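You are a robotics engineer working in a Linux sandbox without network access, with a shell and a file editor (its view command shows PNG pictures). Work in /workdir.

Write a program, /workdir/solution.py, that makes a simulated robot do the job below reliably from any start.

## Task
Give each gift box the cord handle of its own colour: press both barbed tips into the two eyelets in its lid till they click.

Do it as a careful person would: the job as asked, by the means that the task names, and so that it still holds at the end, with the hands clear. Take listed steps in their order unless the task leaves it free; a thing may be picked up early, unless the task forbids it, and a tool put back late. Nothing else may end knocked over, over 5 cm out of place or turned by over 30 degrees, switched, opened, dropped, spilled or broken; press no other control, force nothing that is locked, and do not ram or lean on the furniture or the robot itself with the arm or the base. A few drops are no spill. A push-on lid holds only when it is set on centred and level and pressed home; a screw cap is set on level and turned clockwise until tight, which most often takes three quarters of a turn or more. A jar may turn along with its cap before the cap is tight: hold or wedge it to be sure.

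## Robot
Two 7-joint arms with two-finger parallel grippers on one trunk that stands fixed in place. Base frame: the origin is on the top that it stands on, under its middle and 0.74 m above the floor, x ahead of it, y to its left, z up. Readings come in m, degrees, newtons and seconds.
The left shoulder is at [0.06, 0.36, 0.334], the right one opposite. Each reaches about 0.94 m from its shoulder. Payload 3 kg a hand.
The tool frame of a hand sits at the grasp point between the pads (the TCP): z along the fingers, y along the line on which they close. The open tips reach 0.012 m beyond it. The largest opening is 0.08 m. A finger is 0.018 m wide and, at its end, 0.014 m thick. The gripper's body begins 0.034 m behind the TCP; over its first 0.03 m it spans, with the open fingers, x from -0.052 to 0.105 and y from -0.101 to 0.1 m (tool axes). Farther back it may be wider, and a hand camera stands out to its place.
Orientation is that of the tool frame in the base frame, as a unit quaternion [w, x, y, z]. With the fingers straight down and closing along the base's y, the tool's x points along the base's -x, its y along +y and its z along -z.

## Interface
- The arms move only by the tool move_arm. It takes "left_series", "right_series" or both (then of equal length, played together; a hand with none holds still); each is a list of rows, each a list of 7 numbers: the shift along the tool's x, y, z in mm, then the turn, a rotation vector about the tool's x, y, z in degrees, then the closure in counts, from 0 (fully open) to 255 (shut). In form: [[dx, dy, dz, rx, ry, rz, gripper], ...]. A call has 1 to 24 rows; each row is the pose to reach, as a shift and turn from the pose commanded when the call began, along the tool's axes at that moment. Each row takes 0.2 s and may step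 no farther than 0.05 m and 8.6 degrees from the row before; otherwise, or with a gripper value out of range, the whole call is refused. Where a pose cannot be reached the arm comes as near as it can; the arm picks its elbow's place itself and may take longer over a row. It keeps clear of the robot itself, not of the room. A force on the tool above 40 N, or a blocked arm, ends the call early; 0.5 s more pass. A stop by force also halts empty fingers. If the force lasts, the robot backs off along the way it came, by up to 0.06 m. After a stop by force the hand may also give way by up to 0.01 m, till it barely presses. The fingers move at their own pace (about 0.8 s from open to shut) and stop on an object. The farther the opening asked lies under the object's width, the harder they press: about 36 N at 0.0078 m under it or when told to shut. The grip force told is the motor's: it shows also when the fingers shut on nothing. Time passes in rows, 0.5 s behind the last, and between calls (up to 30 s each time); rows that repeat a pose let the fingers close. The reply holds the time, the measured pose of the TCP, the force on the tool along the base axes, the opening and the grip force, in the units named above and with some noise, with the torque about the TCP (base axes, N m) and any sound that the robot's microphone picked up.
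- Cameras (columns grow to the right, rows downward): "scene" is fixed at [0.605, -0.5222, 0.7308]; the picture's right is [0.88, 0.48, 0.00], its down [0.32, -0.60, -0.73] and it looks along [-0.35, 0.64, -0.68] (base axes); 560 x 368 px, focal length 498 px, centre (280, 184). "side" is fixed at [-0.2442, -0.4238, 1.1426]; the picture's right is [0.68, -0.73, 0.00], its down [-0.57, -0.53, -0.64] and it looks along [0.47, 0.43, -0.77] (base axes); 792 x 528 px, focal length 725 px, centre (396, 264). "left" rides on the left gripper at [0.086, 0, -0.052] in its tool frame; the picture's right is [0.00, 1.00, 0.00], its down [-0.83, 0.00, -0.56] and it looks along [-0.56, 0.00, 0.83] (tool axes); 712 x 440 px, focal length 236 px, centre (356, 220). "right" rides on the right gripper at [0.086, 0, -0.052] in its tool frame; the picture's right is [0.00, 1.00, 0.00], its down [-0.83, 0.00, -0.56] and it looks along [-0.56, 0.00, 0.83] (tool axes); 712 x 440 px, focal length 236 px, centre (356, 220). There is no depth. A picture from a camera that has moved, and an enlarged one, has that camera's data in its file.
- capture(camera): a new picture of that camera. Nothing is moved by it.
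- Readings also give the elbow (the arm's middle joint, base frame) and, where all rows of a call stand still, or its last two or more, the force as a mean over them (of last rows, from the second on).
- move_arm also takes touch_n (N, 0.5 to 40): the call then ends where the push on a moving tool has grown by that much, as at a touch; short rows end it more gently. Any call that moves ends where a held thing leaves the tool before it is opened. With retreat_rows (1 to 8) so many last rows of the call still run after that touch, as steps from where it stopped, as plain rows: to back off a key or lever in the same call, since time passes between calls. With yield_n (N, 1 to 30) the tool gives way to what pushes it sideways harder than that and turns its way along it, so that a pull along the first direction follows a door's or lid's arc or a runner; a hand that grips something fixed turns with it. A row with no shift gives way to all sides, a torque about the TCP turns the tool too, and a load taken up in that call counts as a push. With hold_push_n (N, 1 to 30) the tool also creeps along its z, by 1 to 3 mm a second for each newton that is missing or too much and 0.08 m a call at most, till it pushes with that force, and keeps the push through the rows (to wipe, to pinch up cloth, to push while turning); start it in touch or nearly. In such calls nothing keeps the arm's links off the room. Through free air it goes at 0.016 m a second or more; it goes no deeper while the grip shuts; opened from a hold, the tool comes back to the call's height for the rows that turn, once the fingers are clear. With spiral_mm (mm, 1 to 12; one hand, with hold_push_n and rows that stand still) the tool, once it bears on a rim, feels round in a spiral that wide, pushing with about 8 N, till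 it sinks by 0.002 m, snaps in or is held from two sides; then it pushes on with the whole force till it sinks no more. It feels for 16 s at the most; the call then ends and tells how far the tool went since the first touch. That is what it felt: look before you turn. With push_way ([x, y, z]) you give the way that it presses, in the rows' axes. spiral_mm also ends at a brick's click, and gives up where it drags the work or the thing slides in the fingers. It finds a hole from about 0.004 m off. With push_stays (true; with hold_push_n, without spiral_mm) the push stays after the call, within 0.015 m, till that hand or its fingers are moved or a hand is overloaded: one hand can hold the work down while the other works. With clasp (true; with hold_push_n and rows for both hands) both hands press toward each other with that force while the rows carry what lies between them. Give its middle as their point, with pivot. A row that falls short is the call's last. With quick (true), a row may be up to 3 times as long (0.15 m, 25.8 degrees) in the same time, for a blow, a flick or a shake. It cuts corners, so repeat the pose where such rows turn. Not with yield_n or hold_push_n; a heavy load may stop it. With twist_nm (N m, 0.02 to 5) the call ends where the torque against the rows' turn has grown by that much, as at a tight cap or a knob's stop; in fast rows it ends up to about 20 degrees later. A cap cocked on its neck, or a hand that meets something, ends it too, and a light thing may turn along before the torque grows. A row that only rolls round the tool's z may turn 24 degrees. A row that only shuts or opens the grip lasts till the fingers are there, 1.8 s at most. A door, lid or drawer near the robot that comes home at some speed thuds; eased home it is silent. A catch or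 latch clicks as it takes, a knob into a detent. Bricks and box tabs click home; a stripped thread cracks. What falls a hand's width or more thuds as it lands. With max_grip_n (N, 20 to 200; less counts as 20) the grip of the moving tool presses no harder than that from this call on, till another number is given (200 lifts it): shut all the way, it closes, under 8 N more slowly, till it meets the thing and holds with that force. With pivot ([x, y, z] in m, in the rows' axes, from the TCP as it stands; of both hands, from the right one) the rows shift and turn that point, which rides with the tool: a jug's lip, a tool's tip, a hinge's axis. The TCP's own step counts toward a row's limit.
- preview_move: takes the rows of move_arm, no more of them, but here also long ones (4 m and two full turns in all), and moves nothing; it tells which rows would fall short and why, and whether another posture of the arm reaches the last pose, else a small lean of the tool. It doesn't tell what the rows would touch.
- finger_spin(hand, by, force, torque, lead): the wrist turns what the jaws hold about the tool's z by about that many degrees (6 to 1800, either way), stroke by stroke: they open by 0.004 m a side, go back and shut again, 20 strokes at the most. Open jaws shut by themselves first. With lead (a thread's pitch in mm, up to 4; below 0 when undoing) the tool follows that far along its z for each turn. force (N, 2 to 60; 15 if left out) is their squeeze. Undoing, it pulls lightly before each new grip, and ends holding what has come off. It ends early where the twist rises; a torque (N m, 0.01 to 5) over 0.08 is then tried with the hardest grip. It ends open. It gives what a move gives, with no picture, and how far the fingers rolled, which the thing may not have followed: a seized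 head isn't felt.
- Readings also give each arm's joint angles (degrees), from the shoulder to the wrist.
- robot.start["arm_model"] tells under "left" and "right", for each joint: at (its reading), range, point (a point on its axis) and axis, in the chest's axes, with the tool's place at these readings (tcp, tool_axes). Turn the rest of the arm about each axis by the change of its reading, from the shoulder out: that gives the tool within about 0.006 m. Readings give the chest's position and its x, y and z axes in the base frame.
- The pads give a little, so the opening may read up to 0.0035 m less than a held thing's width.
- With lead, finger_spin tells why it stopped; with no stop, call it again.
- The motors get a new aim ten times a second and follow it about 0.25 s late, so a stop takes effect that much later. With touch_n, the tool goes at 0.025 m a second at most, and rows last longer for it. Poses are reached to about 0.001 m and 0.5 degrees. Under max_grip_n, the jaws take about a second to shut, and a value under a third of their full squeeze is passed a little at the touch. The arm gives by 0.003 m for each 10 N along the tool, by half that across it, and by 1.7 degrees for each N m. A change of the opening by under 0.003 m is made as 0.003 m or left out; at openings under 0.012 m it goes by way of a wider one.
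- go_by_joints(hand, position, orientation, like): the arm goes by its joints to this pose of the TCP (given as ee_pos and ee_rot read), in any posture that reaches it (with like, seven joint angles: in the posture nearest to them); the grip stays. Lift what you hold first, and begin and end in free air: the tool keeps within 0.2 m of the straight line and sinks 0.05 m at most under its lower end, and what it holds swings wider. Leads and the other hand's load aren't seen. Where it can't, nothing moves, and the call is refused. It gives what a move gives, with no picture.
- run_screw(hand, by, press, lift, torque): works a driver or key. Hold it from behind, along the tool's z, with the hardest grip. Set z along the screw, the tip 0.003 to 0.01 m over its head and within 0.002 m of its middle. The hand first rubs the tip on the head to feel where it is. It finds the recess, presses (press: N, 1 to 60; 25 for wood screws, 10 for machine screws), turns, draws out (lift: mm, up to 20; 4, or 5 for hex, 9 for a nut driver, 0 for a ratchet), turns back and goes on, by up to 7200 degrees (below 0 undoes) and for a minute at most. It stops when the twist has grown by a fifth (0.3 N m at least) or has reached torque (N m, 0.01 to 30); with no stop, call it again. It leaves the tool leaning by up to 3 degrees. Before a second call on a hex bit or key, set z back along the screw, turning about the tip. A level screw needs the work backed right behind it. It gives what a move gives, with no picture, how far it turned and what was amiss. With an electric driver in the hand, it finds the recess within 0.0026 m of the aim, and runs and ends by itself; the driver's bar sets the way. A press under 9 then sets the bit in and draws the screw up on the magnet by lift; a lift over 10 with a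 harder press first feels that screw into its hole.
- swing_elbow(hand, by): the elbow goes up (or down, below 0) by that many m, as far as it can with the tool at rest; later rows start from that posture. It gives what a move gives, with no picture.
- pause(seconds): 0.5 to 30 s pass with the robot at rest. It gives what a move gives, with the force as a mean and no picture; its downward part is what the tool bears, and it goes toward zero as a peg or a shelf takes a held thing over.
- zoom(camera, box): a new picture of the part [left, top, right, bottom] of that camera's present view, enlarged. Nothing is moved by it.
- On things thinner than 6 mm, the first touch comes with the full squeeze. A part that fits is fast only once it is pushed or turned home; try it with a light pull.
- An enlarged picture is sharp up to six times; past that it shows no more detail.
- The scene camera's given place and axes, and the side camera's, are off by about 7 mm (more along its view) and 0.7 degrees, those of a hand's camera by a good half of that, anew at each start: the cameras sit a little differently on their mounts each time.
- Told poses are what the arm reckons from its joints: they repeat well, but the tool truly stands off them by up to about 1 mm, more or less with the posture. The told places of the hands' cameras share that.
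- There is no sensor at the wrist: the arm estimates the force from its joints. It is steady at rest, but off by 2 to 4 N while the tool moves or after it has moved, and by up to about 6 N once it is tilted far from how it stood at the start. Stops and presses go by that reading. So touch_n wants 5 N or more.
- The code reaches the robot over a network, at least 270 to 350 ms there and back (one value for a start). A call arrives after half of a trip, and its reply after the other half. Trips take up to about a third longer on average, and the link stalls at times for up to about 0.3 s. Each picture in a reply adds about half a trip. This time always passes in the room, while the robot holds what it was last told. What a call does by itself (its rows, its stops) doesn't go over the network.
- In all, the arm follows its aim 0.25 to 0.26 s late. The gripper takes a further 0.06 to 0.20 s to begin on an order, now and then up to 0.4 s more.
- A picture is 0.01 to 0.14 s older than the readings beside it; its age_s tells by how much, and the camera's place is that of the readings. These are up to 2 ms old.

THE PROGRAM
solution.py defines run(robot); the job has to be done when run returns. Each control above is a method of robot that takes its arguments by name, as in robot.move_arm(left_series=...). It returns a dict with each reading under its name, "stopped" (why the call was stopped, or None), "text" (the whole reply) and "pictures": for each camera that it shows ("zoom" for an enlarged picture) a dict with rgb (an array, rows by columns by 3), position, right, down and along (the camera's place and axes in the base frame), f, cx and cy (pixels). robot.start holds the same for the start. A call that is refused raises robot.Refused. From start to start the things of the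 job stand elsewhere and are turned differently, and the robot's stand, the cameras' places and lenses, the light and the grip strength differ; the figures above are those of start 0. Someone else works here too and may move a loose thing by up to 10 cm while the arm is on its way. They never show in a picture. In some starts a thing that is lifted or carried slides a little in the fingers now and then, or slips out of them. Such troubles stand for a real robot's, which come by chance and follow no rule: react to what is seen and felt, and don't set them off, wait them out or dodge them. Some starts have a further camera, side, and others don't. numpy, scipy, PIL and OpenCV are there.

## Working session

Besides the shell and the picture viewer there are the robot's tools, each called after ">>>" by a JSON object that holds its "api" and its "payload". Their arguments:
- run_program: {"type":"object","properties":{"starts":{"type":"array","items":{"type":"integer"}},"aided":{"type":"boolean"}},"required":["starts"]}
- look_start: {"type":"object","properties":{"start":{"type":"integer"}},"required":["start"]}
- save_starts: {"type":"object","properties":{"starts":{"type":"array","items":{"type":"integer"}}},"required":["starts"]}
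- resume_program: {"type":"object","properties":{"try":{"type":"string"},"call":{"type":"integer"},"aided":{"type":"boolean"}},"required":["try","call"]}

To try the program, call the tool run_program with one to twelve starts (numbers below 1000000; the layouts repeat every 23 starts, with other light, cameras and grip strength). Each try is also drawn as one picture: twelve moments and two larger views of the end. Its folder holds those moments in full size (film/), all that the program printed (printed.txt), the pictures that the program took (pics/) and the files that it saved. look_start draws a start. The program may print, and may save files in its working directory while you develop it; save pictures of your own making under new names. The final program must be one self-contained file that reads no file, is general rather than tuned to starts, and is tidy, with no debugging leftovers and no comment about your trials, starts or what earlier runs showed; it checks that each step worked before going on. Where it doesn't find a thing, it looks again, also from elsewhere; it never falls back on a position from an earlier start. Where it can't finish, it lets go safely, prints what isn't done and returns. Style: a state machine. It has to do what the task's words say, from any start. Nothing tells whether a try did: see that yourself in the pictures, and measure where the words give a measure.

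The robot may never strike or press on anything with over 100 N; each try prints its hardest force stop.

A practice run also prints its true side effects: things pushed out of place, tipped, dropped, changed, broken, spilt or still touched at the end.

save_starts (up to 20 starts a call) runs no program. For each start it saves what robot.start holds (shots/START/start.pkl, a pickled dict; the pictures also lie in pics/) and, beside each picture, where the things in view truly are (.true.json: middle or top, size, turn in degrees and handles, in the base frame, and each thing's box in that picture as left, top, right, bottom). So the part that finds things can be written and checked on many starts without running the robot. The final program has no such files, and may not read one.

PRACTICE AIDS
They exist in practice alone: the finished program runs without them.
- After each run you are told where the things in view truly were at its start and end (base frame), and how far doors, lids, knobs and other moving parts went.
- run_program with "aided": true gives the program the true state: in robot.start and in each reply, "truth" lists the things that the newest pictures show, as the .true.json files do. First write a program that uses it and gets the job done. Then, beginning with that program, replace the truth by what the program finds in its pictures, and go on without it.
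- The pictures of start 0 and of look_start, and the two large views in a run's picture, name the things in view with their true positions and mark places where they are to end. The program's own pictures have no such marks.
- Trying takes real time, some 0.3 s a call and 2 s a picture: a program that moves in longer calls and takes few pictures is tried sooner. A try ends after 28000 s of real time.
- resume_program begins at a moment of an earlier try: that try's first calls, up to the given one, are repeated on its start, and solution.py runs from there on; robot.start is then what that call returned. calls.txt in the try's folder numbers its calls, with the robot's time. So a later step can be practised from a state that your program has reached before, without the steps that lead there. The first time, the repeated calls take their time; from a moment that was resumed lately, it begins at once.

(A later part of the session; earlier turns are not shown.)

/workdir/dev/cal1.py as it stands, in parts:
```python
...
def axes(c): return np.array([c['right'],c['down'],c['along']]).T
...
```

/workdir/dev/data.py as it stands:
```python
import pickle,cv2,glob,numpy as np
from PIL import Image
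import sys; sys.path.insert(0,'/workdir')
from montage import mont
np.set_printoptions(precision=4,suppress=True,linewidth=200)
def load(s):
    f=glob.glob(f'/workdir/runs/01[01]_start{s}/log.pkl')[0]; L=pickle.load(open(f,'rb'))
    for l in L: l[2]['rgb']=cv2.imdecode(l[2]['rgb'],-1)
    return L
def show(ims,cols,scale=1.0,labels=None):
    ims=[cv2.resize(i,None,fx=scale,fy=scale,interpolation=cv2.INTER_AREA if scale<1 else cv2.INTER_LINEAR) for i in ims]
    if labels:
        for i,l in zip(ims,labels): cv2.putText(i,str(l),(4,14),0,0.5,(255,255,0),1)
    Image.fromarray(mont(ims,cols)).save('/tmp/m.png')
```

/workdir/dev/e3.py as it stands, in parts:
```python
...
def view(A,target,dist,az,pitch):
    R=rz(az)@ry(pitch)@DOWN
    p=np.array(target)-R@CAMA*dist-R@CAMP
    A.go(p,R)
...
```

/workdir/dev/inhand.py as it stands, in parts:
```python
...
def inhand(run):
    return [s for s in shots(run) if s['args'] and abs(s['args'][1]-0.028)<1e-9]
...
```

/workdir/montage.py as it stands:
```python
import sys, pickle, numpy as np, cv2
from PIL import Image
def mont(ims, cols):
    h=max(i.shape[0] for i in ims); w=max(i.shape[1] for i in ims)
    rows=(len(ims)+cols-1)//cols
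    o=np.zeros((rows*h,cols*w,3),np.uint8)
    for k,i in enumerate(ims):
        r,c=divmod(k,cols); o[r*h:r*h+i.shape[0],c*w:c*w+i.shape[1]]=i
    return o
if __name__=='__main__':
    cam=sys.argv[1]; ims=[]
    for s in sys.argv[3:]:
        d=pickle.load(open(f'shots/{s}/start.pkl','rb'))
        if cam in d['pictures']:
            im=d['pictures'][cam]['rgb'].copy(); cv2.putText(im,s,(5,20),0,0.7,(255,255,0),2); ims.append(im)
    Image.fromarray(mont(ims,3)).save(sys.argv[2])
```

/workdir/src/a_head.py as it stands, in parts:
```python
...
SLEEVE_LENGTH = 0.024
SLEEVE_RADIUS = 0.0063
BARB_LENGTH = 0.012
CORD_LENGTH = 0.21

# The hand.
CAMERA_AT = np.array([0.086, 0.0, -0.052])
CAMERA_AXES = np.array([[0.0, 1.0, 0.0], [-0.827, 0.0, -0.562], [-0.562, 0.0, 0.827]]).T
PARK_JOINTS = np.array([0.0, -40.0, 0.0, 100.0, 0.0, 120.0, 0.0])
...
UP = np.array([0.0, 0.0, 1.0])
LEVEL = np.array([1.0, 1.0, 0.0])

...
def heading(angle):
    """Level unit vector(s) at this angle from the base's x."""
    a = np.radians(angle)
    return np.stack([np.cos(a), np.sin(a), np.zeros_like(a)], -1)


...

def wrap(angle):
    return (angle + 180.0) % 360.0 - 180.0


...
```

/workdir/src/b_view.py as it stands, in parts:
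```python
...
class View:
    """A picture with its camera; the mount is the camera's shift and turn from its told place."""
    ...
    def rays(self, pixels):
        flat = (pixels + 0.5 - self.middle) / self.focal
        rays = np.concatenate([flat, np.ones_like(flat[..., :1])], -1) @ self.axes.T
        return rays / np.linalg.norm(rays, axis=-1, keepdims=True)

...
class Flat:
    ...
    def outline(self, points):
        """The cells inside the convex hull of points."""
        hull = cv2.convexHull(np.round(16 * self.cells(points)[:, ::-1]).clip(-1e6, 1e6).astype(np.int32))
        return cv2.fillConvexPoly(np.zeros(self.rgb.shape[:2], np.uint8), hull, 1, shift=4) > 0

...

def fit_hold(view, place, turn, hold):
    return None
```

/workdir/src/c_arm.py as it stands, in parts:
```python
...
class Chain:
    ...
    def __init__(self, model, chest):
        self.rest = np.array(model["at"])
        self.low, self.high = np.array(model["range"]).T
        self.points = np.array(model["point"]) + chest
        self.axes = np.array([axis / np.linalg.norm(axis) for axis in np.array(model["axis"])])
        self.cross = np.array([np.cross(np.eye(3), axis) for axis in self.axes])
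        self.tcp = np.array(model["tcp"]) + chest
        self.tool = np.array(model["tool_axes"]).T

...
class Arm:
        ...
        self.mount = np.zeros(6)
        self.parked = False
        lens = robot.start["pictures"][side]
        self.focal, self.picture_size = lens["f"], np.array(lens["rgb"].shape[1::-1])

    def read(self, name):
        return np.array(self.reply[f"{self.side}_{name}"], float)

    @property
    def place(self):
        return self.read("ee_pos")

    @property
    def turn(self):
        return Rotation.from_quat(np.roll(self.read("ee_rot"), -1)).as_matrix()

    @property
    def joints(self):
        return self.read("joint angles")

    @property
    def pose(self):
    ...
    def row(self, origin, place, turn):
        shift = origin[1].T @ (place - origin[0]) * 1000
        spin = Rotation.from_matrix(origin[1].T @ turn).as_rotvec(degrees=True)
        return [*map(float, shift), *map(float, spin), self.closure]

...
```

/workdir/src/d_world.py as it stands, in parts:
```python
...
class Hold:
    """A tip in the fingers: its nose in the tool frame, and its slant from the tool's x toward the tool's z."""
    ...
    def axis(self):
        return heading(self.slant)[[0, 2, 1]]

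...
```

View /tmp/m.png

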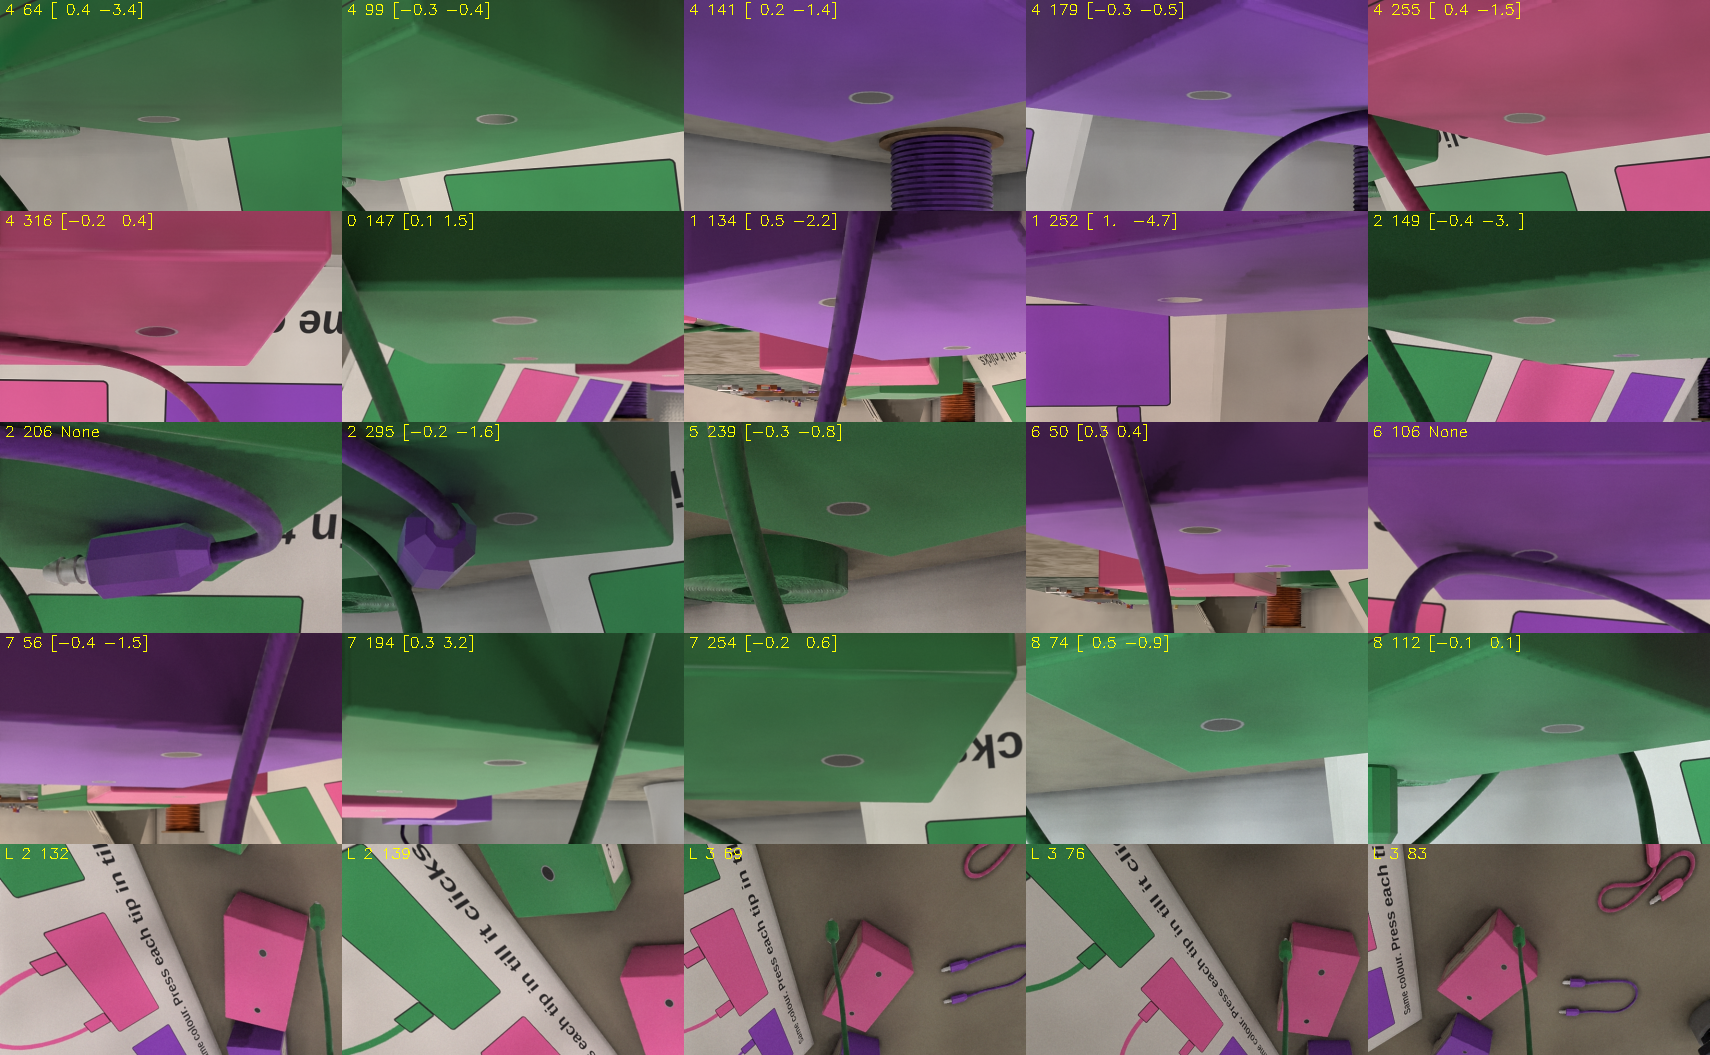

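```bash
cd /workdir && python - <<'E'
import re
def sub(f,a,b,c=1):
    s=open(f).read(); assert s.count(a)>=1,(f,a); open(f,'w').write(s.replace(a,b,c))
A,B,C,D,J=['src/'+x+'.py' for x in('a_head','b_view','c_arm','d_world','e_job')]
sub(A,'''CORD_LENGTH = 0.21
''','''CORD_LENGTH = 0.21
# A tip's outline: how far behind the nose, and how far from the axis.
TIP_PROFILE = np.array([(0, 0), (0, 1.55), (4, 2.9), (4, 2.2), (8, 2.9), (8, 2.2), (12, 2.9),
                        (12, 5.15), (13, 6.0), (31.1, 6.0), (36.15, 3.05), (36.15, 0)]) / 1000
''')
s=open(B).read()
s=s[:s.index('def fit_hold')]+'''def tip_edges():
    """Points on the edges of an eight-sided tip that points along x, from its nose.

    Each row has the place, the edge's direction, the normals of the faces that meet
    there, and whether the edge is on the round barb and so shows only as an outline.
    """
    def corner(ring, angle):
        back, radius = TIP_PROFILE[ring]
        return np.r_[-back, radius / np.cos(np.pi / 8) * heading(angle)[:2]]

    def normal(ring, angle):
        back, wider = TIP_PROFILE[ring + 1] - TIP_PROFILE[ring]
        return np.r_[wider, back * heading(angle)[:2]]

    edges = []
    for ring, angle in product(range(1, len(TIP_PROFILE) - 1), np.arange(0.0, 360.0, 45.0)):
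        start, face = corner(ring, angle + 22.5), normal(ring, angle)
        edges.append((start, corner(ring, angle - 22.5), face, normal(ring - 1, angle), False))
        if TIP_PROFILE[ring + 1, 0] > TIP_PROFILE[ring, 0]:
            edges.append((start, corner(ring + 1, angle + 22.5), face, normal(ring, angle + 45.0),
                          TIP_PROFILE[ring, 0] < BARB_LENGTH))
    rows = []
    for start, end, *rest in edges:
        count = int(np.linalg.norm(end - start) / 0.0016) + 1
        rows += [np.hstack([start + (end - start) * (k + 0.5) / count, unit(end - start), *rest]) for k in range(count)]
    return np.array(rows)


TIP_EDGES = tip_edges()


class Edges:
    """Which way a view's edges run, with faint and strong ones made alike."""

    def __init__(self, view, blur):
        smooth = cv2.GaussianBlur(np.sqrt(view.rgb.astype(np.float32) + 4), (0, 0), blur)
        down, right = np.gradient(smooth, axis=(0, 1))
        twice = ((right + 1j * down) ** 2).sum(-1)
        size = np.sqrt(np.abs(twice)).astype(np.float32)
        twice /= (size + 1e-6) * (cv2.dilate(size, np.ones((2 * int(2 * blur) + 1,) * 2, np.uint8)) + 0.08 / blur)
        self.view, self.layer = view, np.dstack([twice.real, twice.imag]).astype(np.float32)

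    def match(self, noses, axes):
        """How well a tip with each of these noses and axes fits the edges, from 0 to 1."""
        place, way, one, other = np.split(TIP_EDGES[:, :12], 4, axis=1)
        eye = (self.view.origin - noses)[:, None] @ axes - place
        one, other = (eye * one).sum(-1) > 0, (eye * other).sum(-1) > 0
        seen = np.where(TIP_EDGES[:, 12] > 0, one ^ other, one | other)
        pixels, further = (self.view.pixels(noses[:, None] + points @ axes.transpose(0, 2, 1))
                           for points in (place, place + 1e-4 * way))
        angle = 2 * np.arctan2(*np.moveaxis(further - pixels, -1, 0)[::-1])
        found = cv2.remap(self.layer, pixels.astype(np.float32), None, cv2.INTER_LINEAR)
        across = -found[..., 0] * np.cos(angle) - found[..., 1] * np.sin(angle)
        return (seen * np.maximum(across, 0.0)).sum(1) / seen.sum(1)


def fit_tip(view, tips_at, ticks):
    """The values at which a tip fits a view best, and how well; the search starts from a grid of ticks.

    tips_at gives the noses and the axes for rows of values.
    """
    steps = np.array([row[1] - row[0] for row in ticks])
    moves = np.array([move for move in product((-1, 0, 1), repeat=len(ticks)) if np.abs(move).sum() <= 2])
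    values = np.array(list(product(*ticks)), float)
    edges = Edges(view, 3.0)
    scores = np.concatenate([edges.match(*tips_at(part)) for part in np.array_split(values, len(values) // 400 + 1)])
    for blur, share, rounds, kept in ((3.0, 0.45, 3, 12), (1.8, 0.22, 4, 6), (1.2, 0.09, 6, 3)):
        edges, values = Edges(view, blur), values[np.argsort(-scores)[:kept]]
        for _ in range(rounds):
            near = values[:, None] + share * steps * moves
            scores = edges.match(*tips_at(near.reshape(-1, len(ticks)))).reshape(near.shape[:2])
            values, scores = near[np.arange(len(near)), scores.argmax(1)], scores.max(1)
    return values[scores.argmax()], scores.max()


def rolled(along, side, roll):
    """Axes of tips with these directions, rolled about them."""
    cos, sin = np.moveaxis(heading(roll)[..., :2, None], -2, 0)
    third = np.cross(along, side)
    return np.stack([along, cos * side + sin * third, cos * third - sin * side], -1)


def fit_hold(view, place, turn, hold):
    """How the tip sits in the fingers by the hand's own view, or None if it isn't seen there."""
    ray = unit(hold.middle - CAMERA_AT)
    shifts = np.array([np.cross(ray, SIDE), SIDE, ray]) / 1000

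    def tips_at(values):
        along = heading(hold.slant + values[:, 3])[:, [0, 2, 1]]
        noses = hold.middle + values[:, :3] @ shifts + TIP_LENGTH / 2 * along
        return place + noses @ turn.T, turn @ rolled(along, SIDE, values[:, 4])

    values, score = fit_tip(view, tips_at, [np.arange(-10, 10.1, 0.625), np.arange(-1.5, 1.6, 0.75), (-6, 0, 6),
                                            np.arange(-24, 25, 12), (0, 22.5)])
    if score < 0.39:
        return None
    if abs(values[2]) < 3.0 and abs(values[3]) < 4.0:
        # Distance and slant are the least sure, so a small change in them is mostly noise.
        values[2:4] *= 0.2
    return Hold((tips_at(values[None])[0][0] - place) @ turn, wrap(hold.slant + values[3]))
'''
open(B,'w').write(s)
sub(A,'BARB_LENGTH = 0.012\n','BARB_LENGTH = 0.012\nTIP_LENGTH = SLEEVE_LENGTH + BARB_LENGTH\n')
sub(A,'LEVEL = np.array','SIDE = np.array([0.0, 1.0, 0.0])\nLEVEL = np.array')
sub(A,'def wrap(angle):','def unit(vector):\n    return vector / np.linalg.norm(vector, axis=-1, keepdims=True)\n\n\ndef wrap(angle):')
sub(B,'''        rays = np.concatenate([flat, np.ones_like(flat[..., :1])], -1) @ self.axes.T
        return rays / np.linalg.norm(rays, axis=-1, keepdims=True)''','''        return unit(np.concatenate([flat, np.ones_like(flat[..., :1])], -1) @ self.axes.T)''')
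sub(C,'np.array([axis / np.linalg.norm(axis) for axis in np.array(model["axis"])])','unit(np.array(model["axis"]))')
sub(D,'''    @property
    def is_fit_to_press''','''    @property
    def middle(self):
        return self.nose - TIP_LENGTH / 2 * self.axis

    @property
    def is_fit_to_press''')
E
cat > dev/w4.py <<'E'
import sys,time,pickle; sys.path.insert(0,'/workdir/dev')
from data import *
for f in('a_head','b_view','c_arm','d_world'): exec(open(f'/workdir/src/{f}.py').read())
D=pickle.load(open('/tmp/inhand.pkl','rb')); rng=np.random.default_rng(0)
ft=fit_tip
def fit_tip(*a):
    global SC
    r=ft(*a); SC=r[1]; return r
for name,S,pert in(('fwd',[s for s in D if 26<s['hold'][1]<60][::3],(0,0)),('fwd pert',[s for s in D if 26<s['hold'][1]<60][1::3],(.006,20)),('fwd far',[s for s in D if 26<s['hold'][1]<60][1::6],(.02,70)),('up',[s for s in D if -30<s['hold'][1]<=26][::3],(0,0)),('back',[s for s in D if abs(s['hold'][1])>100][::4],(0,0))):
    R=[];t0=time.time()
    for s in S:
        h0=Hold(*s['hold']); sl=h0.slant+rng.uniform(-1,1)*pert[1]; pr=Hold(h0.middle+rng.uniform(-1,1,3)*[1,0,1]*pert[0]+0.018*heading(sl)[[0,2,1]],sl)
        h=fit_hold(View(s['pic'],s['mount']),s['place'],s['turn'],pr)
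        n=np.array([-h0.axis[2],0,h0.axis[0]]); tn=s['true'][0]/1000+0.018*heading(s['true'][1])[[0,2,1]]
        R.append([SC]+([(h.nose-tn)@h0.axis*1000,(h.nose-tn)@n*1000,wrap(h.slant-s['true'][1])] if h else [np.nan]*3))
    R=np.array(R); print(name,len(R),'none',np.isnan(R[:,1]).sum(),'t',round((time.time()-t0)/len(R),2),'std',np.nanstd(R,0),'max',np.nanmax(np.abs(R),0)); print('   ',np.sort(R[:,0]).round(2))
E
python dev/w4.py
```

```text
fwd 41 none 0 t 0.57 std [0.0399 0.6287 0.6283 0.8424] max [0.602  1.4501 1.4514 2.688 ]
    [0.44 0.44 0.45 0.46 0.47 0.47 0.47 0.48 0.49 0.49 0.5  0.5  0.5  0.5  0.5  0.51 0.51 0.51 0.51 0.51 0.51 0.52 0.52 0.52 0.52 0.52 0.53 0.53 0.53 0.53 0.53 0.55 0.55 0.55 0.56 0.57 0.58 0.58 0.59
 0.59 0.6 ]
fwd pert 40 none 0 t 0.55 std [0.0366 0.8477 1.0812 0.9162] max [0.5919 1.8971 2.2933 2.5254]
    [0.43 0.45 0.45 0.46 0.47 0.47 0.48 0.49 0.49 0.5  0.5  0.5  0.5  0.51 0.51 0.51 0.51 0.51 0.52 0.52 0.52 0.52 0.52 0.53 0.53 0.53 0.53 0.53 0.54 0.55 0.55 0.55 0.55 0.56 0.56 0.56 0.57 0.57 0.58
 0.59]
fwd far 20 none 13 t 0.58 std [0.1025 0.7909 0.7342 1.0109] max [0.5571 1.7445 2.0979 2.4609]
    [0.25 0.27 0.29 0.29 0.31 0.32 0.33 0.34 0.34 0.34 0.36 0.36 0.36 0.47 0.51 0.52 0.53 0.53 0.55 0.56]
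up 32 none 0 t 0.6 std [0.0333 0.9293 0.6678 0.3836] max [0.5546 2.3573 1.2918 1.    ]
    [0.41 0.43 0.45 0.46 0.47 0.47 0.48 0.48 0.49 0.49 0.49 0.49 0.5  0.5  0.51 0.51 0.51 0.51 0.51 0.51 0.52 0.52 0.52 0.52 0.52 0.52 0.53 0.54 0.54 0.55 0.55 0.55]
back 32 none 11 t 0.63 std [0.0499 1.1912 0.6486 0.2733] max [0.4919 2.4746 1.351  1.08  ]
    [0.26 0.28 0.28 0.35 0.36 0.36 0.37 0.38 0.38 0.39 0.39 0.39 0.39 0.4  0.4  0.4  0.4  0.4  0.41 0.41 0.41 0.41 0.42 0.42 0.42 0.43 0.44 0.44 0.44 0.45 0.48 0.49]
```

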